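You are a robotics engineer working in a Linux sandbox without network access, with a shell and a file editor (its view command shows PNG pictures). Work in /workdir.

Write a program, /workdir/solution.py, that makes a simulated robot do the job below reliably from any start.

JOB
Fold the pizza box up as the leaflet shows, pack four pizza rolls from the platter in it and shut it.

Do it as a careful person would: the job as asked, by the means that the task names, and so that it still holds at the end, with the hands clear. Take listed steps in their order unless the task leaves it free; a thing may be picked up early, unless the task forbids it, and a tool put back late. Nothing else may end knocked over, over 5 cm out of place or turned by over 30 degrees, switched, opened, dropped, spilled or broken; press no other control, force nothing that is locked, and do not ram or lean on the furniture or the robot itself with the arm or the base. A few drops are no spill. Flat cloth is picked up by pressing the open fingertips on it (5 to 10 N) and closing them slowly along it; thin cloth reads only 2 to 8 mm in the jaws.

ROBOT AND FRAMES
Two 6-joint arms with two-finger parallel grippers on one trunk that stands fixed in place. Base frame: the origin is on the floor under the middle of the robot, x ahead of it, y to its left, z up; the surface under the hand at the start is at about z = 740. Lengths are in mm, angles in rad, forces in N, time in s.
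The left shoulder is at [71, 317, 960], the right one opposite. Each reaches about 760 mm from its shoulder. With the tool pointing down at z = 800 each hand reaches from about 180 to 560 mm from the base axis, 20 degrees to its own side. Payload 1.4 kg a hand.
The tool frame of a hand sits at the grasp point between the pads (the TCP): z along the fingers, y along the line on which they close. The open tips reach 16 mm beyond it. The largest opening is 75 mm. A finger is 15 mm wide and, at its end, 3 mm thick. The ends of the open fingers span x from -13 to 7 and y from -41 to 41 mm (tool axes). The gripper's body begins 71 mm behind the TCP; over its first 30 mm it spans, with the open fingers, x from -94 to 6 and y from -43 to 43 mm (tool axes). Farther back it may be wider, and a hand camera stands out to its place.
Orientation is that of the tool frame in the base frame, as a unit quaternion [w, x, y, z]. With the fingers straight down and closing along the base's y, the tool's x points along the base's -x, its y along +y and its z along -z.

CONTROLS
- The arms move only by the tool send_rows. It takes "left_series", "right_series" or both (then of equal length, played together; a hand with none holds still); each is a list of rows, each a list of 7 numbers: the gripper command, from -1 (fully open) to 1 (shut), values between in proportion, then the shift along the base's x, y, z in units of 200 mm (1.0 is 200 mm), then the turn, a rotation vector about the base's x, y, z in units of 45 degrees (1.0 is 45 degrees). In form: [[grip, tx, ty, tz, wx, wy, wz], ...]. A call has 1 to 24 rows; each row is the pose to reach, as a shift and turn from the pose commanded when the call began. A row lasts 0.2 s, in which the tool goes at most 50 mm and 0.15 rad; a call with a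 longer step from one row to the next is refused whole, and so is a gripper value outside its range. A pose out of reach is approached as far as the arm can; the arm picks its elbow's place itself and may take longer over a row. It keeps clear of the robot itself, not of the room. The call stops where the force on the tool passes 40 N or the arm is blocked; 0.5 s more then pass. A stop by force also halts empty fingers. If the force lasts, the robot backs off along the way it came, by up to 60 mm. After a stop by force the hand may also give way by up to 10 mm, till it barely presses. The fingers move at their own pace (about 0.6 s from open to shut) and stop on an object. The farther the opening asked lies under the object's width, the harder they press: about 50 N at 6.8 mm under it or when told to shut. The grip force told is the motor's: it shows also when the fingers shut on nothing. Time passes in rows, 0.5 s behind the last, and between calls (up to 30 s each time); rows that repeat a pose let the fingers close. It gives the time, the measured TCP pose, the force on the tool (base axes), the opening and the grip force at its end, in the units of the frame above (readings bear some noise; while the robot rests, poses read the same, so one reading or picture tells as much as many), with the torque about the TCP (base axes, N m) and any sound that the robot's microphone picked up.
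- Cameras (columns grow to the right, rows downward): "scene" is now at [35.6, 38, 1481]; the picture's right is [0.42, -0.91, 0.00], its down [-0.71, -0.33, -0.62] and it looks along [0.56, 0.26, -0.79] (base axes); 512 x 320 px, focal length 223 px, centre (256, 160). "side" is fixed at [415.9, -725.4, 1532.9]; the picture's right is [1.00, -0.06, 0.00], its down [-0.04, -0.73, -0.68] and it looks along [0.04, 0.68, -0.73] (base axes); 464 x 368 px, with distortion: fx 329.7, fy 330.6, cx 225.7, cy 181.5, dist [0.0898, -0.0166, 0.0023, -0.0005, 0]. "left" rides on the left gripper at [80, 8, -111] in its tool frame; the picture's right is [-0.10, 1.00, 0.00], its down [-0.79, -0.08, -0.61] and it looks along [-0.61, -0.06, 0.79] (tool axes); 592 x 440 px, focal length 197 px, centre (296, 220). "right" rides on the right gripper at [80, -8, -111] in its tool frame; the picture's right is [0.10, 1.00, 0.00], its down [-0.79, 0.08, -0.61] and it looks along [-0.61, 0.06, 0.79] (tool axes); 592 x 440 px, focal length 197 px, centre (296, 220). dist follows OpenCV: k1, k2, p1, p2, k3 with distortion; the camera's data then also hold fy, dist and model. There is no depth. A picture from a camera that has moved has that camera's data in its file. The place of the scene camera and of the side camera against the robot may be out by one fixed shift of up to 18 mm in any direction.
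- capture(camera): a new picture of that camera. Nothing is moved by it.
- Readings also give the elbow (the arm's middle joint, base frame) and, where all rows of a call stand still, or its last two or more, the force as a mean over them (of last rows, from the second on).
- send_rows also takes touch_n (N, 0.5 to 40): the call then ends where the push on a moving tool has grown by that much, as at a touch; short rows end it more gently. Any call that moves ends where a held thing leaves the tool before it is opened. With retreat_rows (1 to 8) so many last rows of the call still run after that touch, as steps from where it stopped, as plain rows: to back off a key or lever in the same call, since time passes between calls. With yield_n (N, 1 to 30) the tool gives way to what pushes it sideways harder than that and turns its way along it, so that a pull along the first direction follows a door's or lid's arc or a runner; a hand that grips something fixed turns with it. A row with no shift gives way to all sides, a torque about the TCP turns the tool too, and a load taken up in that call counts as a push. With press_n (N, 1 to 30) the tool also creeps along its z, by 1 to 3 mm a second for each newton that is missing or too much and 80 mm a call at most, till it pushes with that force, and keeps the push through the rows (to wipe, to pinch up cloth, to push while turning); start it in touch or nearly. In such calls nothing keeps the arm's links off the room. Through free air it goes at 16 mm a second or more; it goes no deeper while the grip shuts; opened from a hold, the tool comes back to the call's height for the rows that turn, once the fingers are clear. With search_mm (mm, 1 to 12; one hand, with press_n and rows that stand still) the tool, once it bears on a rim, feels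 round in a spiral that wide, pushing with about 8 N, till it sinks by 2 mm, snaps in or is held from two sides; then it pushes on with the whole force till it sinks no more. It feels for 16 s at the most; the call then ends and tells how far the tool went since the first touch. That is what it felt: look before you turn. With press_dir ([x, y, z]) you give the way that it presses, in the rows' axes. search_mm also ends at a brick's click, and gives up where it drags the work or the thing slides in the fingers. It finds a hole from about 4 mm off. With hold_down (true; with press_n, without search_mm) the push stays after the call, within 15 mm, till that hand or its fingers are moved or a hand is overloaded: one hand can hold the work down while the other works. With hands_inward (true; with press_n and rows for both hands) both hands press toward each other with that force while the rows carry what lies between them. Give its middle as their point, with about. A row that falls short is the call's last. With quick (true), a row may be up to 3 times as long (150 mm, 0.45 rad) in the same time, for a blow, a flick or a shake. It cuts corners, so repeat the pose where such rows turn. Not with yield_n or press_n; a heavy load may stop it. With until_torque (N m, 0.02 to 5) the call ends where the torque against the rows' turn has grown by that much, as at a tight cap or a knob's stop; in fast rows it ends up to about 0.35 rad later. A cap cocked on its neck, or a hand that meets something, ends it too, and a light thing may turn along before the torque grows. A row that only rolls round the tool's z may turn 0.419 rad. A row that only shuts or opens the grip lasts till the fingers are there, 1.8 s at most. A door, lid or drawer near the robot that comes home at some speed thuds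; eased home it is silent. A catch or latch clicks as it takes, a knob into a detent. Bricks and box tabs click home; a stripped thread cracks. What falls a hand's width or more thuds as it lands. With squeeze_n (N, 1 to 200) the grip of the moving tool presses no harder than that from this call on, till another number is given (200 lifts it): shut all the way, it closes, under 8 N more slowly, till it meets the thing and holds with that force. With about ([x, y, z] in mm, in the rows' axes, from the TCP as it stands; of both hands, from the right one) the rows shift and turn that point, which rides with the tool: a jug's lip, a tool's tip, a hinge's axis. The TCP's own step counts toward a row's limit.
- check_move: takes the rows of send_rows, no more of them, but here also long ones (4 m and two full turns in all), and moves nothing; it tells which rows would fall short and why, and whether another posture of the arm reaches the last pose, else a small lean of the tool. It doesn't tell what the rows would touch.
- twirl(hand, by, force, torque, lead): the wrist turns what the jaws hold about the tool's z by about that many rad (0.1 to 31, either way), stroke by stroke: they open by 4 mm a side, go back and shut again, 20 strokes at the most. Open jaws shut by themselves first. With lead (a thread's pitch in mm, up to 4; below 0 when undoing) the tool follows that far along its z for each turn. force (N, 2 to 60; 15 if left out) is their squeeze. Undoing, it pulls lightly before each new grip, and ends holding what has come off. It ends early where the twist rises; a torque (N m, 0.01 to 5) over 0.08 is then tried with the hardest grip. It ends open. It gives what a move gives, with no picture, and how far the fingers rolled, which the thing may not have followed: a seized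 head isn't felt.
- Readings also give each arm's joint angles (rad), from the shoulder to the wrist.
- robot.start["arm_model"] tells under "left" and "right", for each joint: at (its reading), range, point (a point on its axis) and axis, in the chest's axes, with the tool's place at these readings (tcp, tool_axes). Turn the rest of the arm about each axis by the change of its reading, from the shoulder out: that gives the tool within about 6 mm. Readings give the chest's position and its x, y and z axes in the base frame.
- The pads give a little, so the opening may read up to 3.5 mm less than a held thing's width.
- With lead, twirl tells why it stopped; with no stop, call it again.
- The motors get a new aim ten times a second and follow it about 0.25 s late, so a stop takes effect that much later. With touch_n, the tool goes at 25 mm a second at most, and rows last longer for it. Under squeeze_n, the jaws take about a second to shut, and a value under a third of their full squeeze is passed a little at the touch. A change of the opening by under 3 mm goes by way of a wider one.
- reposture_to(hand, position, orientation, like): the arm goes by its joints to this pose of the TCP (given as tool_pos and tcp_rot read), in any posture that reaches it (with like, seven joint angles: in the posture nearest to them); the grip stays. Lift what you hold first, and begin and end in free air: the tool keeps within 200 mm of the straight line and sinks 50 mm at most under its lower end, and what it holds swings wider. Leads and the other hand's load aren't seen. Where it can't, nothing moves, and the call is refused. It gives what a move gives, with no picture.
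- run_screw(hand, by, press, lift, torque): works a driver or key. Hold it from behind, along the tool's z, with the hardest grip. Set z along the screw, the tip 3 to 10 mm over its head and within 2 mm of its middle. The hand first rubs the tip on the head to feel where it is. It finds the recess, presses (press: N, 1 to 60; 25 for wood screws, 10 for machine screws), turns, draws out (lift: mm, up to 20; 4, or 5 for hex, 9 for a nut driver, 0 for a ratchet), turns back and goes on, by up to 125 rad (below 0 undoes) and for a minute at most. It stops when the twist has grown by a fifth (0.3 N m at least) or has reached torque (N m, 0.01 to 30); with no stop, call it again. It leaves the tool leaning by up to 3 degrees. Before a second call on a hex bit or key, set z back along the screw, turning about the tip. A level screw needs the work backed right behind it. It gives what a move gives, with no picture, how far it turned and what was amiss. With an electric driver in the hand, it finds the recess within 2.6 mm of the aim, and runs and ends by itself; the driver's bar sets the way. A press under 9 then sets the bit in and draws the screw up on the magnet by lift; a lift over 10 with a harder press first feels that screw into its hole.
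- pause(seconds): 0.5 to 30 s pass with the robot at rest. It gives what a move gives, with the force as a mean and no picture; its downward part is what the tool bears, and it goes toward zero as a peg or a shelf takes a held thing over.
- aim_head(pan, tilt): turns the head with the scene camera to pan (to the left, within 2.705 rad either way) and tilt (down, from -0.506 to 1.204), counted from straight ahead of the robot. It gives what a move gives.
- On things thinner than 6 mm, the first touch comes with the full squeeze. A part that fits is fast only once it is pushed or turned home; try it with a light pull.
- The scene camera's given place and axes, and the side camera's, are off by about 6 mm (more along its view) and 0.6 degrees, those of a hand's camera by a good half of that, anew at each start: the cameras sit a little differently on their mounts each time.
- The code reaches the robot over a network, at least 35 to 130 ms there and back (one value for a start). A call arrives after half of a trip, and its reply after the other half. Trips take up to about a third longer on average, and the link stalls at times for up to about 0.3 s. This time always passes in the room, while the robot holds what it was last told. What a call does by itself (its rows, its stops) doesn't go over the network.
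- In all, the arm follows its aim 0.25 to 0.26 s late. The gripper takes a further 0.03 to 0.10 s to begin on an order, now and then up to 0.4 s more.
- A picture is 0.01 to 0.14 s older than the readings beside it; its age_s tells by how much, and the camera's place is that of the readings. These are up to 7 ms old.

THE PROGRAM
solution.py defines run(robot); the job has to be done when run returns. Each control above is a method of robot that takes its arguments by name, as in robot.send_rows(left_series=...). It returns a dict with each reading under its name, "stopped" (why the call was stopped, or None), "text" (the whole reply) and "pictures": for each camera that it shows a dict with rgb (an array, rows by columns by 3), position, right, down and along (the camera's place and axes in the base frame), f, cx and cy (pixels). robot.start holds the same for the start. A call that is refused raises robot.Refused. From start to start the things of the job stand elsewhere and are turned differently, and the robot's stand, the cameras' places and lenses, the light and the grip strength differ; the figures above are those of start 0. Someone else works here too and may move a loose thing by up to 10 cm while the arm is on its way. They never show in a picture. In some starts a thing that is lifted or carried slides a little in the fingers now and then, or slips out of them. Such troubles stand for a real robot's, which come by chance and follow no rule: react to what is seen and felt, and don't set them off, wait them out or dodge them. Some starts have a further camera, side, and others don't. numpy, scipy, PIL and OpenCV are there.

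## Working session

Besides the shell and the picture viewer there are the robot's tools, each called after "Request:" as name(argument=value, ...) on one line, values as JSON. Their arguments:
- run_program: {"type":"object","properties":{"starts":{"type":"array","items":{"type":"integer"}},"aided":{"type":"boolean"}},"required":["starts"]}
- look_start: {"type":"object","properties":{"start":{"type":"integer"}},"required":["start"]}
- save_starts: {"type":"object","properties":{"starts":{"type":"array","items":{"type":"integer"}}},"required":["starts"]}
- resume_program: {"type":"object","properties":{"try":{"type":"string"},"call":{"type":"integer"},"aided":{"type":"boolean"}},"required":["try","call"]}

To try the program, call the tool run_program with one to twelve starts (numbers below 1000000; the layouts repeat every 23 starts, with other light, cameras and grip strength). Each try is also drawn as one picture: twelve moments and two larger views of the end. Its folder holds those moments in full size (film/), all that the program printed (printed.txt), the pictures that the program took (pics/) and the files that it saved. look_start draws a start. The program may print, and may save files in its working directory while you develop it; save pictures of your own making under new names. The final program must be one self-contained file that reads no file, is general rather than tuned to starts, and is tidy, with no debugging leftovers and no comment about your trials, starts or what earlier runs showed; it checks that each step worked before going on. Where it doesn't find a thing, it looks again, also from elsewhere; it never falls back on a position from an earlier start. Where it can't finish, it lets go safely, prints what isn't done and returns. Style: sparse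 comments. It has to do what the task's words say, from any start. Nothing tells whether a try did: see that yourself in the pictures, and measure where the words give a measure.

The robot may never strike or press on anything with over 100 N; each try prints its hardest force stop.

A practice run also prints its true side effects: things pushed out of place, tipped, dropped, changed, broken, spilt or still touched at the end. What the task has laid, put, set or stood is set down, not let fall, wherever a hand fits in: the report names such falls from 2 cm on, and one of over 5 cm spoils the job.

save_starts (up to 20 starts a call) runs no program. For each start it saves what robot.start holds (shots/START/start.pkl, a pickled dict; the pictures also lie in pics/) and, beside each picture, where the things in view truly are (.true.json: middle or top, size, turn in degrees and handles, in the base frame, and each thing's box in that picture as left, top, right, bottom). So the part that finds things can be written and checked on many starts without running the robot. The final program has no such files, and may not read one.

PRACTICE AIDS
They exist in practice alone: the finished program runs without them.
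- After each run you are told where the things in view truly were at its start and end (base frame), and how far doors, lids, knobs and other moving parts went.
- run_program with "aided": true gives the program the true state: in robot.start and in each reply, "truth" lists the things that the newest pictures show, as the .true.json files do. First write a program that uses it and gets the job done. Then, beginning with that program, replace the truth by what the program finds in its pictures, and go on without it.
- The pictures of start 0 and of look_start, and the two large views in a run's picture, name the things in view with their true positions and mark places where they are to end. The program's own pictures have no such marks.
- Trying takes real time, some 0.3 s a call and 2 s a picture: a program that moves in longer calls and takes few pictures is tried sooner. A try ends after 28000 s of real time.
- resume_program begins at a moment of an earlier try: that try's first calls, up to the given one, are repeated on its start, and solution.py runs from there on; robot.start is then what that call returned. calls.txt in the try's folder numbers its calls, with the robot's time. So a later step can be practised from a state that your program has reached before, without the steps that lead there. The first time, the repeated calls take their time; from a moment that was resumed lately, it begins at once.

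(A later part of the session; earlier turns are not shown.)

```bash
cd /workdir && sed -n 430,845p src/d_job.py
```

```text
    def turn_in(self, name, least):
        for _ in range(4):
            if self.bends[name] and self.est.angle(name) > least:
                return
            self.ear(name)
        raise Stuck('an ear does not stay in')

    def hold_down(self, ear):
        """The left hand presses on the flat inner wall, out of the right hand's way to this ear."""
        def pose(z, x, flip, phi, pitch):
            return finger(self.crease('FW'), x, 88, z, phi, 0, flip, pitch)

        options, poses, cost = self.ear_plan(ear)
        way = poses(*self.choose(RIGHT, options, poses, cost, others=[]))
        Q = postures(RIGHT, [self.aim(RIGHT, M) for M in way[:5]])[0]
        hold = self.approach(
            LEFT, 0, product((0, -30, 30, -60, 60), FLIPS, (41, 46, 52), (0, -10, -20, 15)),
            lambda *option: [pose(20, *option), pose(1.5, *option)],
            lambda x, flip, phi, pitch: (abs(x) + abs(phi - 46) + abs(pitch)) / 200, others=Q)
        self.exact(LEFT, pose(10, *hold), 0, 2)
        self.move(LEFT, [(pose(3, *hold), 0, [0, 0, -n]) for n in (0, 3, 6, 8)])

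    def ears(self):
        self.settle(self.stand(385))
        self.park(RIGHT)
        if LEFT not in self.est.eye:
            self.survey(LEFT, [(100, 10, 60, 15), (110, 30, 90, 25), (150, 0, 60, 35)])
        for names in (('fFE', 'fBE', 'nBE'), ('nFE',)):
            self.hold_down(names[0])
            for name in names:
                self.turn_in(name, 72)
            self.to(LEFT, raised(self.at(LEFT), 50))
        self.park(RIGHT)

    # The front wall

    def roll_front(self):
        """The right hand holds the box; the left lifts the front wall and rolls it over the ears."""
        def pose(flip, pitch, inner, outer=None):
            span = np.subtract(inner if outer is None else outer, inner)
            phi = 90 + np.degrees(np.arctan2(span[1], span[0])) if span.any() else 45
            return finger(self.crease('FW'), 0, *inner, phi, norm(span), flip, pitch, -1), norm(span)

        def behind(wall, top, inner):
            return (polar(48.1, wall) + polar(6.6, wall + top) + polar(28, wall + top + inner)
                    + polar(1.5, wall + top + inner - 90))

        def poses(*option):
            out = [pose(*option, *tips)[0] for tips in path[::2] + path[8:]]
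            return out + [raised(out[-1], 60)]

        def holds(*option):
            M = self.wall('nS', *option, angle=90)
            return [raised(M, 45), M]

        path = ([((87, 10),)] + [(behind(a, 8, 6) + polar(3, a - 90),) for a in range(10, 86, 15)]
                + [(behind(90, 20, 10) + [2, 1],), (behind(89, 35, 12), (8, 32)),
                   (behind(85, 55, 15), (8, 28)), (behind(86, 70, 25), (4, 25)),
                   (behind(87, 75, 45), (3.5, 21)), ((-24, 24), (4, 15)), ((-16, 15), (4, 15))])
        option = self.choose(LEFT, product(FLIPS, (0, -10, 10, -20, 20, -30, 30)), poses,
                             lambda flip, pitch: abs(pitch) / 50, gap=30)
        Q = postures(LEFT, [self.aim(LEFT, M) for M in poses(*option)])[0]
        bent = sum(map(self.est.angle, ('FW', 'WT', 'IW'))) > 60
        self.travel(LEFT, pose(*option, (125, 75 if bent else 45))[0], 0)
        options = [(X, *o) for X, flip in ((-66, 0), (-50, 1)) for o in product([flip], (0, -15, 15, -30))]
        wide = 26 + 100 * np.cos(rad(min(self.est.angle('nS'), 86)))
        hold = holds(*self.approach(RIGHT, wide, options, holds, lambda X, flip, pitch: abs(pitch) / 200,
                                    gap=wide, others=Q))[1]
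        if not self.grip(RIGHT, hold, wide):
            raise Stuck('the fingers missed the side wall')
        self.est.guess('nS', 90, 3)
        self.est.shake(2, 1)
        self.fit(self.view(LEFT))
        held = self.command[RIGHT]
        if bent:
            self.play(RIGHT, [(raised(held, -5), 0)], 8)
            for out in (100, 70, 45, 25, 10):
                self.follow(LEFT, *pose(*option, *np.add(path[8], [out, -out / 15])), tolerance=4)
        else:
            self.play(RIGHT, [(self.box @ rocked(8) @ inv(self.box) @ held, 0)], 8)
            self.exact(LEFT, pose(*option, (118, 13))[0], 0, 2)
            self.to(LEFT, *pose(*option, *path[0]), step=15)
            self.play(RIGHT, [(raised(held, -5), 0)], 8)
            for tips in path[1:8]:
                self.follow(LEFT, *pose(*option, *tips), tolerance=4)
        self.expect(FW=(0, 54, 90), WT=(0, 48, 90), IW=(0, 30, 66))
        for tips in path[8:]:
            self.follow(LEFT, *pose(*option, *tips), most=14, tolerance=3, tries=3)
        self.follow(LEFT, pose(*option, (-8, 14), (1.5, 14))[0], 20, tries=3)
        doubled = self.seat()
        self.play(RIGHT, [(held, 30)])
        self.play(RIGHT, [(raised(held, 50), 30)])
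        if not doubled:
            raise Stuck('the inner wall did not come down')
        self.est.lock()
        self.unsure = {}
        self.est.shake(5, 2)

    def seat(self):
        """Grips the doubled wall and tilts the grip, which slides the tabs down to their slots."""
        def tilted(deg):
            frame = self.crease('FW')
            return frame @ about([0, 1.5, 48], [rad(deg), 0, 0]) @ inv(frame) @ gripped

        self.stay(LEFT, 2, 12)
        self.stay(LEFT, 2, 0, squeeze_n=30)
        M = gripped = self.at(LEFT)
        for deg in (-5, -10, -15, -20):  # lifts an inner wall that drags on the base
            if 12 < self.jaws(LEFT) < 26:
                self.to(LEFT, tilted(deg), 0, squeeze_n=45)
        doubled = 6.5 < self.jaws(LEFT) < 14
        for deg in (4, 8, 12):
            if doubled and not self.clicked:
                M = tilted(deg)
                self.to(LEFT, M, 0, [0, 0, -.4 * deg], squeeze_n=30)
        self.to(LEFT, raised(M, 2), 30)
        self.to(LEFT, raised(gripped, 65), squeeze_n=200)
        return doubled

    def press_tabs(self, offset):
        """Feels where the doubled wall stands, then presses on its top till the tabs click."""
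        def pose(flip, z, X=93.3):
            return finger(crease(FLAT, 'FW'), 0, X - 96.6, z - 1.5, 90, 0, flip)

        flip, = self.approach(RIGHT, 34, product(FLIPS), lambda flip: [pose(flip, 90), pose(flip, 30)])
        self.grip(RIGHT, pose(flip, 32), 34)
        doubled, X = 6.5 < self.jaws(RIGHT) < 12, self.tip(RIGHT)[0] + offset
        self.let_go(RIGHT, pose(flip, 32), 24, 32)
        if doubled:
            self.exact(RIGHT, pose(flip, 58, X), 0, .8)
            for force in (0, 6, 12, 18, 24):
                if not self.clicked and self.tip(RIGHT)[2] > 44:
                    self.to(RIGHT, pose(flip, 51, X), 0, [0, 0, -force])
        self.to(RIGHT, pose(flip, 95, X))
        return doubled

    def front(self):
        if not self.est.locked:
            self.settle(self.stand(385))
            self.park(RIGHT)
            self.roll_front()
        self.park(LEFT)
        for offset in (-1, 1.5, -3):
            if not self.clicked and not self.press_tabs(offset):
                self.est.locked = False
                self.expect(FW=(0, 55, 90), WT=(0, 45, 90), IW=(0, 50, 105))
                raise Stuck('the front wall has sprung open')
        if not self.clicked:
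            raise Stuck('the tabs do not click home')
        self.look(RIGHT)

    # The back wall

    def packing_place(self):
        x = max(360, self.est.edge + 72)
        self.settle(self.stand(x, x - 470, 125))

    def back_wall(self):
        """Tips the box back onto its back wall, which creases that against the table."""
        def poses(top, *option):
            M = self.wall(*option, depth=26)
            return [raised(M, 45)] + [rocked(a) @ M for a in np.linspace(0, top, 5)]

        self.packing_place()
        if self.est.angle('BW') < 20:
            for name in ('nBE', 'fBE'):
                self.turn_in(name, 78)
        options = product((86, 74, 62), ('nS', 'fS'), (0, 25, -25), FLIPS, (0, -15, 15, -30, -40))
        top, *option = self.approach(
            RIGHT, 30, options, poses,
            lambda top, name, X, flip, pitch: (abs(X) + abs(pitch)) / 200 - top / 24,
            gap=30, skip=set(NAMES) - set(branch('LID')))
        M = self.wall(*option, depth=26)
        if self.take_wall(option[0], M):
            self.move(RIGHT, [(raised(rocked(a) @ M, -3), 0) for a in np.linspace(5, top, 18)])
            self.wait(3)
            self.move(RIGHT, [(rocked(a) @ M, 0) for a in np.linspace(top, 0, 18)])
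        self.let_go(RIGHT, M)
        self.est.shake(5, 2)
        self.expect(BW=(0, lasting(top) - 8, 54))
        self.look(RIGHT)
        if self.est.angle('BW') < 12:
            self.bends['nBE'] = self.bends['fBE'] = 0
            raise Stuck('the back wall does not come up')

    # The rolls

    def in_box_frame(self, rolls):
        return [apply(inv(self.box), [*xy, TABLE])[:2] for xy in rolls]

    def turns(self, xy, gap):
        """For each tilt of the hand at a roll's place: how good it is, the best yaw, the tilt."""
        def rate(*turn):
            return self.rate(LEFT, [grasp(xy, z, *turn) for z in (19, 78)], gap, ['base'], True)

        return [max((rate(yaw, tilt) - abs(yaw + 90) / 900 - tilt / 200, yaw, tilt)
                    for yaw in range(-190, -19, 15)) for tilt in (0, 12, 24, 34, 42)]

    def plan_carry(self, rolls):
        """A loose roll, a free spot, and the hand's yaw and tilt at each of them."""
        places = self.in_box_frame(rolls)
        free = [spot for spot in SPOTS if all(norm(xy - spot) > 22 for xy in places)]
        loose = [k for k, xy in enumerate(places) if norm(SPOTS - xy, axis=1).min() > 22]
        for k in sorted(loose, key=lambda k: norm(places[k])):
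            roll, self.rolls = places[k], rolls[:k] + rolls[k + 1:]
            takes, inside = self.turns(roll, 72), abs(roll).max() < 90
            for spot in sorted(free, key=lambda spot: inside * norm(spot - roll)):
                score, take, put = max((min(a[0], b[0]) - abs(a[2] - b[2]) / 12, a[1:], b[1:])
                                       for a, b in product(takes, self.turns(spot, 48))
                                       if abs(a[2] - b[2]) <= 12)
                if score > -np.inf:
                    return roll, take, spot, put
        raise Stuck('no more rolls are to be had')

    def rolls_in_view(self, hand, picture):
        C = self.est.camera(hand, self.q(hand))[0]
        return self.in_box_frame(find_rolls(picture, C, self.est.edge))

    def holds_roll(self):
        return (self.opening[LEFT] == 0 and 30 < self.jaws(LEFT) < 55
                and self.last['left_finger_force'] > .7)

    def pick(self, roll, turn):
        """Takes a roll, unless it or a neighbour has been moved; gives the place where it lay."""
        self.travel(LEFT, grasp(roll, 85, *turn), 72)
        seen = self.rolls_in_view(LEFT, self.capture(LEFT))
        roll = next((xy for xy in seen if norm(xy - roll) < 30), None)
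        if roll is None:
            return None
        self.exact(LEFT, grasp(roll, 42, *turn), 72, 2)
        M, seen = grasp(roll, 13, *turn), self.rolls_in_view(LEFT, self.capture(LEFT))
        others = [xy for xy in seen if norm(xy - roll) > 18]
        tips = apply(M, [[0, -37, 16], [0, 37, 16]])[:, :2]
        if len(others) < len(seen) and all(norm(tips - xy, axis=1).min() > 22 for xy in others):
            self.to(LEFT, M, step=15)
            if self.tip(LEFT)[2] < 19:
                self.stay(LEFT, 1, 0, squeeze_n=3)  # rolls are crushed by about 8 N
                self.stay(LEFT, 4)
            self.to(LEFT, grasp(roll, 45, *turn), step=15)
        self.bias[LEFT] = np.zeros(3)
        return roll

    def set_down(self, xy, turn):
        self.exact(LEFT, grasp(xy, 36, *turn), None, 2)
        if self.holds_roll():
            self.to(LEFT, grasp(xy, 11, *turn), step=12)
        self.stay(LEFT, 3, 60, squeeze_n=200)
        self.to(LEFT, grasp(xy, 85, *turn))

    def carry(self, roll, take, spot, put):
        roll, before = self.pick(roll, take), self.box
        if self.holds_roll() and roll[0] > 155:
            self.to(LEFT, grasp((155, spot[1]), 45, *put), step=30)
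            if not self.fit(self.view(LEFT)) or apart(before, self.box, 20, .15) > 1:
                place = apply(inv(self.box) @ before, [*roll, 0])[:2]
                take = take[0] + np.degrees(change(self.box, before)[1][2]), take[1]
                self.to(LEFT, grasp(place, 45, *take), step=30)
                self.set_down(place, take)
                raise Stuck('the box is no longer where it was')
        if self.holds_roll():
            way = raised(self.at(LEFT), 29), grasp(spot, 74, *put)
            self.move(LEFT, [(M, 0) for M in way], step=30)
            self.set_down(spot, put)
        else:
            self.to(LEFT, raised(self.at(LEFT), 40), 72, squeeze_n=200)

    def pack(self):
        self.packing_place()
        for _ in range(10):
            for pan in (0, .45, -.3):
                rolls = find_rolls(*self.overview(pan), self.est.edge)
                if len(rolls) >= 4:
                    break
            if sum(abs(xy).max() < 80 for xy in self.in_box_frame(rolls)) >= 4:
                self.rolls = rolls
                return
            self.carry(*self.plan_carry(rolls))
        raise Stuck('the rolls do not get into the box')

    # The lid

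    def behind_lid(self, wall, lid, flip, pitch, off=1.5):
        """The pose with the shut fingers on the lid's outside, at these angles of back wall and lid."""
        slope = wall + lid
        tip = (polar(48.1, wall) + polar(np.interp(slope, [50, 95], [158, 125]), slope)
               + polar(off, slope - 90))
        return finger(crease(FLAT, 'BW'), 0, *tip, np.interp(slope, [90, 180], [45, 70]), 0,
                      flip, pitch, -1)

    def swing_lid(self):
        """The right hand swings the lid over; the left backs the box, then tucks the flap in."""
        def horn(X, z, phi, flip, pitch):
            return finger(crease(FLAT, 'FW'), 0, X - 96.6, z - 1.5, phi, 0, flip, pitch)

        def pushes(*option):
            return ([self.behind_lid(max(wall - 10, 15), lid, *option, off=30)]
                    + [self.behind_lid(*angles, *option) for angles in arc + [(89, 90)]])

        def horns(*option):
            return [horn(*place, *option) for place in ((125, 70, 55), (101, 38, 55), (77, 59, 72))]

        def push(angles, most):
            self.expect(BW=(15, angles[0], 90), LID=(0, max(angles[1] - 3, 0), 93))
            if self.follow(RIGHT, self.behind_lid(*angles, *right), 0, most, 3.5) > 15:
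                raise Stuck('the lid jams')

        def tuck(X, z):
            self.follow(LEFT, horn(X, z, 72, *left), most=5)

        wall, lid = self.est.angle('BW'), max(self.est.angle('LID'), 0)
        arc = [(a, lid + 4) for a in np.linspace(wall, 89, int(abs(89 - wall) / 18) + 2)]
        arc += [(89, a) for a in (15, 25, 35, 45, 54, 61, 67) if a > lid + 6]
        options = list(product(FLIPS, (0, -15, 15)))
        right = self.choose(RIGHT, options, pushes, lambda flip, pitch: abs(pitch) / 100, gap=0)
        Q = postures(RIGHT, [self.aim(RIGHT, M) for M in pushes(*right)])[0]
        self.travel(RIGHT, drawn_back(pushes(*right)[0], 60), 0)
        left = self.approach(LEFT, 0, options, horns, lambda flip, pitch: abs(pitch) / 200,
                             gap=0, others=Q)
        self.exact(LEFT, horn(101, 38, 55, *left), 0)
        self.to(RIGHT, pushes(*right)[0])
        for angles in arc:
            push(angles, 6)
        self.move(LEFT, [(horn(135, 50, 72, *left), 0), (horn(125, 80, 72, *left), 0)])
        push((89, 72), 8)
        angles = dict(BW=90, LID=70, FL=np.clip(self.est.angle('FL'), 52, 60))
        X, _, z = apply(frames(rad([angles.get(name, 0) for name in HINGES]))['FL'], [-367.3, 0, 0])
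        self.exact(LEFT, horn(X + 10, z - 15, 72, *left), 0)
        for place in np.linspace([X, z - 15], [77, 59], 4):
            tuck(*place)
        push((89, 76), 8)
        push((89, 80), 8)
        tuck(84, 59)
        push((89, 85), 8)
        self.to(LEFT, horn(115, 88, 72, *left))
        for angle in (88, 92, 95):
            push((89, angle), 10)
        self.to(RIGHT, raised(self.behind_lid(89, 90, *right), 70), step=10)

    def check_lid(self):
        """A shut lid shows its print and hides the rolls; of an open one the angles are noted."""
        self.park(LEFT)
        for name, deg in SHUT.items():
            self.est.guess(name, deg, 1)
        self.unsure = {}
        for place in ((110, 90, 130), (135, 50, 110)):
            self.viewpoint(RIGHT, *place, (-30, -15, 15, 30))
            view = self.view(RIGHT)
            self.est.shake(8, 3)
            self.fit(view)
            rolls = [xy for xy in self.rolls_in_view(RIGHT, view.picture) if abs(xy).max() < 90]
            C = inv(self.box) @ self.est.camera(RIGHT, view.q)[0]
            if not rolls and print_on_top(view.picture, C):
                return
        states = [dict(BW=wall, LID=lid, FL=55)
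                  for wall, lid in product(range(46, 89, 7), range(40, 83, 4))]
        state = max(states, key=lambda state: self.est.score(view, **state))
        self.expect(**{name: (deg - 9, deg, deg + 9) for name, deg in state.items()})
        raise Stuck('the lid does not stay shut')

    def shut(self):
        self.packing_place()
        for hand in HANDS:
            self.park(hand)
        try:
            self.swing_lid()
        except Stuck:
            self.release()
            if self.unsure:
                self.expect(BW=(15, 50, 90), LID=(0, lasting(self.est.angle('LID')), 90))
            raise
        self.wait(3)
        self.check_lid()

    # The whole

    def release(self):
        """Takes the force off both hands, lets go and parks them."""
        for hand in HANDS + HANDS:
            try:
                if apart(self.read(hand), PARKED[hand], 60, .3) > 1:
                    gap = self.jaws(hand)
                    self.play(hand, [(self.read(hand), gap + 20 if 1 < gap < 55 else gap)] * 2)
                    self.park(hand)
            except (Stuck, self.robot.Refused):
                self.command[hand] = self.read(hand)

    def attempt(self, name, step):
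        for k in range(5):
            try:
                if k and step != self.find:
                    self.find()
                step()
                return True
            except (Stuck, self.robot.Refused, np.linalg.LinAlgError) as trouble:
                print(f'While trying to {name}: {trouble}.')
                self.release()
        return False

    def steps(self):
        return [('find the blank', self.find), ('fold the sides up', self.sides),
                ('turn the ears in', self.ears), ('lock the front wall', self.front),
                ('crease the wings and the flap', self.lid_edges),
                ('raise the back wall', self.back_wall), ('pack the rolls', self.pack),
                ('shut the lid', self.shut)]

    def work(self):
        steps = self.steps()
        while steps and self.attempt(*steps[0]):
            steps.pop(0)
        self.release()
        print('Not done: ' + ', '.join(name for name, _ in steps) + '.' if steps else 'All done.')


def run(robot):
    Job(robot).work()
```

```bash
cd /workdir && cat src/c_arms.py
```

```text
# ---- Moving and looking

class Arms:
    """Moves the hands to true poses in the box frame, and keeps track of the box."""

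    def __init__(self, robot):
        self.robot, self.last, self.est = robot, robot.start, Estimate()
        self.command = {hand: self.read(hand) for hand in HANDS}
        self.opening = {hand: 75. for hand in HANDS}
        self.bias = {hand: np.zeros(3) for hand in HANDS}
        self.unsure, self.rolls, self.clicked = {}, [], False
        self.random = np.random.default_rng(0)

    @property
    def box(self):
        return self.est.box()

    @property
    def angles(self):
        return self.est.x[ANGLES]

    def crease(self, name):
        return crease(self.angles, name)

    def read(self, hand):
        w, *xyz = self.last[hand + '_tcp_rot']
        return T(Rotation.from_quat([*xyz, w]).as_matrix(), self.last[hand + '_tool_pos'])

    def q(self, hand):
        return ik(hand, self.read(hand))[0]

    def at(self, hand):
        return inv(self.box) @ self.est.tool(hand, self.q(hand))

    def tip(self, hand):
        return apply(self.at(hand), [0, 0, 16])

    def jaws(self, hand):
        return self.last[hand + '_finger_gap']

    def tip_jacobian(self, hand, q, y=0):
        A, points, axes = joint_axes(hand, q)
        return np.cross(axes, (apply(A, [1, y, 16]) - points) / 1000)

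    def aim(self, hand, M, force=None, y=0):
        """The command for a pose, led beyond it so that the soft joints give this force at the tip."""
        A = self.est.reading(hand, T(None, self.bias[hand]) @ self.box @ M)
        if force is None:
            return A
        q = ik(hand, A)[0]
        lead = self.tip_jacobian(hand, q, y) @ self.box[:3, :3] @ force / STIFFNESS
        X = fk(hand, q + lead)
        return fk(hand, q + lead / max(1, apart(A, X, 105, .36), abs(X[2, 3] - A[2, 3]) / 75))

    def play(self, hand, way, step=40, turn=.13, resumes=3, **options):
        """Sends the arm through pairs of a command and an opening; False if it was stopped."""
        A, gap, rows = self.command[hand], self.opening[hand], []
        reached = A
        for M, wanted in way:
            gap = gap if wanted is None else wanted
            for X in between(A, M, step, turn):
                if ik(hand, X)[1] < -.25:
                    raise Stuck('a pose is out of reach')
                rows += [(Y, gap) for Y in between(reached, within_reach(hand, X), 49.5, .1495)]
                reached = rows[-1][0]
            A = M
        while rows:
            size = int(np.ceil(len(rows) / np.ceil(len(rows) / 24)))
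            series = [[float(v) for v in (np.clip(1 - gap / 37.5, -1, 1), *shift / 200, *w / rad(45))]
                      for M, gap in rows[:size] for shift, w in [change(self.command[hand], M)]]
            self.last = self.robot.send_rows(**{hand + '_series': series}, **options)
            text = self.last['text']
            self.clicked |= 'click' in text
            cut = re.search(r'(?:stopped in|out of reach.*?) rows? (\d+)', text)
            done = min(int(cut[1]), size) if cut else size
            self.command[hand], self.opening[hand] = rows[done - 1]
            if self.last['stopped']:
                self.command[hand] = self.read(hand)
                if resumes and 'left the tool' in text:
                    return self.play(hand, rows[done - 1:], step, turn, resumes - 1, **options)
            if cut or self.last['stopped']:
                return False
            rows = rows[size:]
        return True

    def move(self, hand, way, **options):
        """The way holds a pose and an opening, and where it presses a force and the tip's y."""
        return self.play(hand, [(self.aim(hand, M, *push), gap) for M, gap, *push in way], **options)

    def to(self, hand, M, gap=None, force=None, **options):
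        return self.move(hand, [(M, gap, force)], **options)

    def stay(self, hand, rows, gap=None, **options):
        return self.play(hand, [(self.command[hand], gap)] * rows, **options)

    def wait(self, seconds):
        self.last = self.robot.pause(seconds=seconds)

    def exact(self, hand, M, gap=None, tolerance=1.5):
        """Goes to a pose and makes up for what friction and sag leave short."""
        for k in range(4):
            self.to(hand, M, gap)
            error = self.box[:3, :3] @ (M - self.at(hand))[:3, 3]
            if norm(error) < tolerance or k == 3:
                return
            self.bias[hand] = np.clip(self.bias[hand] + np.clip(.8 * error, -8, 8), -15, 15)

    def follow(self, hand, M, gap=None, most=18, tolerance=2, tries=2):
        """Goes to a pose against a light resistance; gives how far the tip stays short."""
        q = ik(hand, self.aim(hand, M))[0]
        for _ in range(tries):
            lag = ik(hand, self.command[hand])[0] - self.q(hand)
            J = self.tip_jacobian(hand, self.q(hand)) / np.sqrt(STIFFNESS)[:, None]
            push = norm(np.linalg.lstsq(J, lag * np.sqrt(STIFFNESS), rcond=None)[0])
            going = self.play(hand, [(fk(hand, q + lag * min(1, most / (push + .01))), gap)], 12)
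            short = norm(apply(M, [0, 0, 16]) - self.tip(hand))
            if short < tolerance or not going:
                break
        return short

    def clearance(self, hand, Q, gap, skip=(), fingers=True, others=None):
        """For each posture, the least clearance from room, card, rolls and the other arm."""
        P, r = spheres(hand, Q + self.est.joint_error(hand, Q[-1]), gap)
        near = clear_of_card(P, self.box, self.angles, skip)
        for xy in self.rolls:
            near = np.minimum(near, np.hypot(np.maximum(norm(P[..., :2] - xy, axis=-1) - 26, 0),
                                             np.maximum(P[..., 2] - TABLE - 24, 0)))
        mate = other(hand)
        arms = [clear_of_arm(P, r, *spheres(mate, q, self.jaws(mate))) - 10
                for q in ([self.q(mate)] if others is None else others)]
        things = (near - r)[:, :None if fingers else -FINGER_BEADS].min(1)
        return np.min([clear_of_room(P, r, self.est.leaflet), things, *arms], 0)

    def route(self, hand, goal, gap):
        """Postures that lead to a command through free air, and the clearance they have to spare."""
        poses = self.read(hand), goal
        ends = postures(hand, poses)[0]
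        slack = self.clearance(hand, ends, gap) - 3

        def judge(via):
            stops = [ends[0], *via, ends[1]]
            Q = np.vstack([np.linspace(a, b, int(abs(b - a).max() / .07) + 2)[1:]
                           for a, b in zip(stops, stops[1:])])
            need = np.min([d + 60 * abs(Q - q).max(1) for d, q in zip(slack, ends)], 0)
            return Q, (self.clearance(hand, Q, gap) - np.minimum(need, 22)).min()

        best = judge([])
        for k in range(150):
            if best[1] >= 0:
                break
            lift, via = (30, 60, 100, 150)[k % 4], []
            for M, q in zip(poses, ends):
                higher, margin = ik(hand, raised(M, lift))
                via.append(higher if margin > 0 else q - [0, lift / 400, 0, 0, 0, 0])
            if k > 3:
                detour = np.mean(via, 0) + self.random.normal(0, .35, 6) * [1, 1, 1, 1.5, 1.5, 1]
                via = [via[0], detour, via[1]][k % 3 == 0:3 - (k % 5 == 0)]
            via = np.clip(via, LIMITS[:, 0] + .05, LIMITS[:, 1] - .05)
            best = max(best, judge(via), key=lambda t: t[1])
        return best

    def resync(self, hand):
        astray = apart(self.command[hand], self.read(hand), 11, .05) > 1
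        if astray:
            self.command[hand] = self.read(hand)
        return astray

    def travel(self, hand, M, gap=None, least=-15):
        self.bias[hand] = np.zeros(3)
        gap, goal = self.opening[hand] if gap is None else gap, self.aim(hand, M)
        Q, spare = self.route(hand, goal, gap)
        if spare < least:
            raise Stuck('there is no clear way')
        self.resync(hand)
        arrived = self.play(hand, [(fk(hand, q), gap) for q in Q[(len(Q) - 1) % 2::2]], 48, .145)
        if not arrived or self.resync(hand) and not self.play(hand, [(goal, gap)]):
            raise Stuck('the arm was stopped on its way')

    def park(self, hand):
        if apart(self.read(hand), PARKED[hand], 60, .3) < 1:
            return
        q = self.q(hand)
        if q[2] < .9:
            self.play(hand, [(fk(hand, q + [0, -.35, .45, -.1, 0, 0]), None)])
        self.travel(hand, inv(self.box) @ PARKED[hand], least=-np.inf)

    def rate(self, hand, poses, gap=20, skip=NAMES, fingers=False, others=None):
        """Up to 1 for poses that are well within reach and clear; minus infinity if they won't do."""
        if any(ik(hand, self.box @ M)[1] < -.2 for M in poses[::-1]):
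            return -np.inf
        Q, margin = postures(hand, [self.aim(hand, M) for M in poses])
        clear = self.clearance(hand, Q, gap, skip, fingers, others).min() if margin > .02 else -99
        if clear < -3:
            return -np.inf
        return min(margin / .25, clear / 15, 1) - (clear < 0) - .02 * abs(Q[0] - self.q(hand)).max()

    def choose(self, hand, options, poses, cost=lambda *option: 0, **room):
        top, best = -np.inf, None
        for option in sorted(options, key=lambda option: cost(*option)):
            if 1 - cost(*option) > top:
                score = self.rate(hand, poses(*option), **room) - cost(*option)
                if score > top:
                    top, best = score, option
        if best is None:
            raise Stuck('the place is out of reach')
        return best

    def approach(self, hand, opening, options, poses, *cost, **room):
        """Goes to the first pose of the best option, and makes sure that the box is still there."""
        options = list(options)
        unseen = 0
        for _ in range(5):
            best, before = self.choose(hand, options, poses, *cost, **room), self.box
            self.travel(hand, poses(*best)[0], opening)
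            if unseen == 2:
                return best
            seen, kept = self.look(hand), apart(before, self.box, 15, .08) < 1
            if seen and kept:
                return best
            unseen = unseen + 1 if kept else 0
            if apart(before, self.box, 45, .2) > 1:
                break
        raise Stuck('the box is no longer where it was')

    def capture(self, camera):
        return self.robot.capture(camera=camera)['pictures'][camera]

    def arm_mask(self, picture, hands):
        mask = np.zeros(picture['rgb'].shape[:2], np.uint8)
        for hand in hands:
            P, radii = spheres(hand, self.q(hand), self.jaws(hand))
            P = apply(inv(camera_pose(picture)), P[0])
            for u, p, r in zip(project(picture, P), P, radii):
                if p[2] > r + 20:
                    size = (r + 12) * picture['f'] * norm(p) / p[2]**2
                    cv2.circle(mask, (int(u[0]), int(u[1])), int(size), 1, -1)
        return mask

    def view(self, hand, q=None, picture=None):
        picture = picture or self.capture(hand)
        hidden = self.arm_mask(picture, [other(hand)])
        hidden |= own_hand(picture, self.est.eye[hand], self.jaws(hand))
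        return View(hand, self.q(hand) if q is None else q, picture, hidden)

    def priors(self, view):
        """Ever wider beliefs of where the box is, each with the trust that it deserves."""
        for wide in (0, 1, 2.5):
            prior, i = copy.deepcopy(self.est), PLAY[view.hand]
            prior.P[i, i] += (wide * PLAY_SPREAD)**2
            prior.shake(5 * wide, 2 * wide)
            yield prior, 1 - .04 * wide
        C = self.est.camera(view.hand, view.q)[0]
        for _, *place in locate(view.picture, view.hidden, C, self.angles, self.est.x[:3], 126, 40):
            prior = copy.deepcopy(self.est)
            prior.place(place, 8, 3)
            yield prior, .8

    def explain(self, view, prior):
        """Fits a belief to a view, searching the angles of creases that are unsure or amiss."""
        new, merit = prior.updated(view, self.unsure)
        if new.share < .5:
            return new, merit
        again = False
        for name, fitting, showing in zip(HINGES, new.fitting[1:], new.showing[1:]):
            if new.loose(name) and (name in self.unsure or showing >= 12 and fitting < .3 * showing):
                low, high = self.unsure.get(name, (-9, 111))
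                tried = np.r_[new.angle(name), np.arange(low, high + 1, 3.)]
                scores = [new.score(view, **{name: a}) - abs(a - tried[0]) / 20 for a in tried]
                if name in self.unsure or max(scores) > scores[0] + 8:
                    again = True
                    for estimate in (prior, new):
                        estimate.guess(name, tried[np.argmax(scores)], 3)
        return prior.updated(view, start=new.x) if again else (new, merit)

    def fit(self, view):
        """Updates the estimate from a view, if the view bears it out."""
        self.est.moved(view.hand, view.q)
        fits = []
        for k, (prior, trust) in enumerate(self.priors(view)):
            new, merit = self.explain(view, prior)
            fits.append((merit * trust, new))
            if trust < .85:  # the arm's errors may account for what looks like a move of the box
                unmoved = copy.deepcopy(self.est)
                unmoved.x[ANGLES] = prior.x[ANGLES]
                new, merit = unmoved.updated(view, start=new.x)
                fits.append((merit * (new.surprise < 30), new))
            new = max(fits, key=lambda t: t[0])[1]
            if new.count > 40 and new.share > (.84 if k < 2 else .66 if new.locked else .72):
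                break
        good = new.count > 40 and new.share > (.56 if new.count > 100 else .66)
        if good:
            self.est, self.unsure = new, {}
        return good

    def viewpoint(self, hand, X, Y, z, leans, azimuths=range(0, 360, 30), gap=None):
        def poses(azimuth, lean):
            return [over(X, Y, z, azimuth, lean)]

        best = self.choose(hand, product(azimuths, leans), poses, gap=75, skip=(), fingers=True)
        self.travel(hand, poses(*best)[0], gap)

    def expect(self, **spans):
        """For creases just worked on: the least, the likeliest and the greatest angle."""
        for name, (low, likely, high) in spans.items():
            self.est.guess(name, likely, 4)
            self.unsure[name] = low, high

    def look(self, hand):
        """Finds the box again; False if the hand had to go elsewhere for it."""
        if self.fit(self.view(hand)):
            return True
        self.est.shake(10, 4)
        self.look_around(hand)
        return False

    def look_around(self, hand):
        for X, Y, z in ((0, 30, 130), (-100, 60, 170), (70, 40, 110), (130, 0, 100)):
            try:
                self.viewpoint(hand, X, Y, z, (-35, -15, 15, 35))
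            except Stuck:
                continue
            if self.fit(self.view(hand)):
                return
        raise Stuck('the box is not to be seen')

    def survey(self, hand, spots):
        """Learns the errors of an arm and of its camera from views of the blank."""
        shots = []
        for k, (X, Y, z, lean) in enumerate(spots):
            try:
                self.viewpoint(hand, X, Y, z, (-lean, lean), range(20 * k, 360, 60), 75)
            except Stuck:
                continue
            shots.append((self.q(hand), self.capture(hand)))
            mount = inv(self.read(hand)) @ camera_pose(shots[-1][1])
        if not shots:
            raise Stuck('the blank is out of reach')
        eye = hand_eye([picture for _, picture in shots], mount)
        self.est.eye[hand] = mount if eye is None else eye
        if not [shot for shot in shots if self.fit(self.view(hand, *shot))]:
            del self.est.eye[hand]
            raise Stuck('the blank is not to be seen')
```

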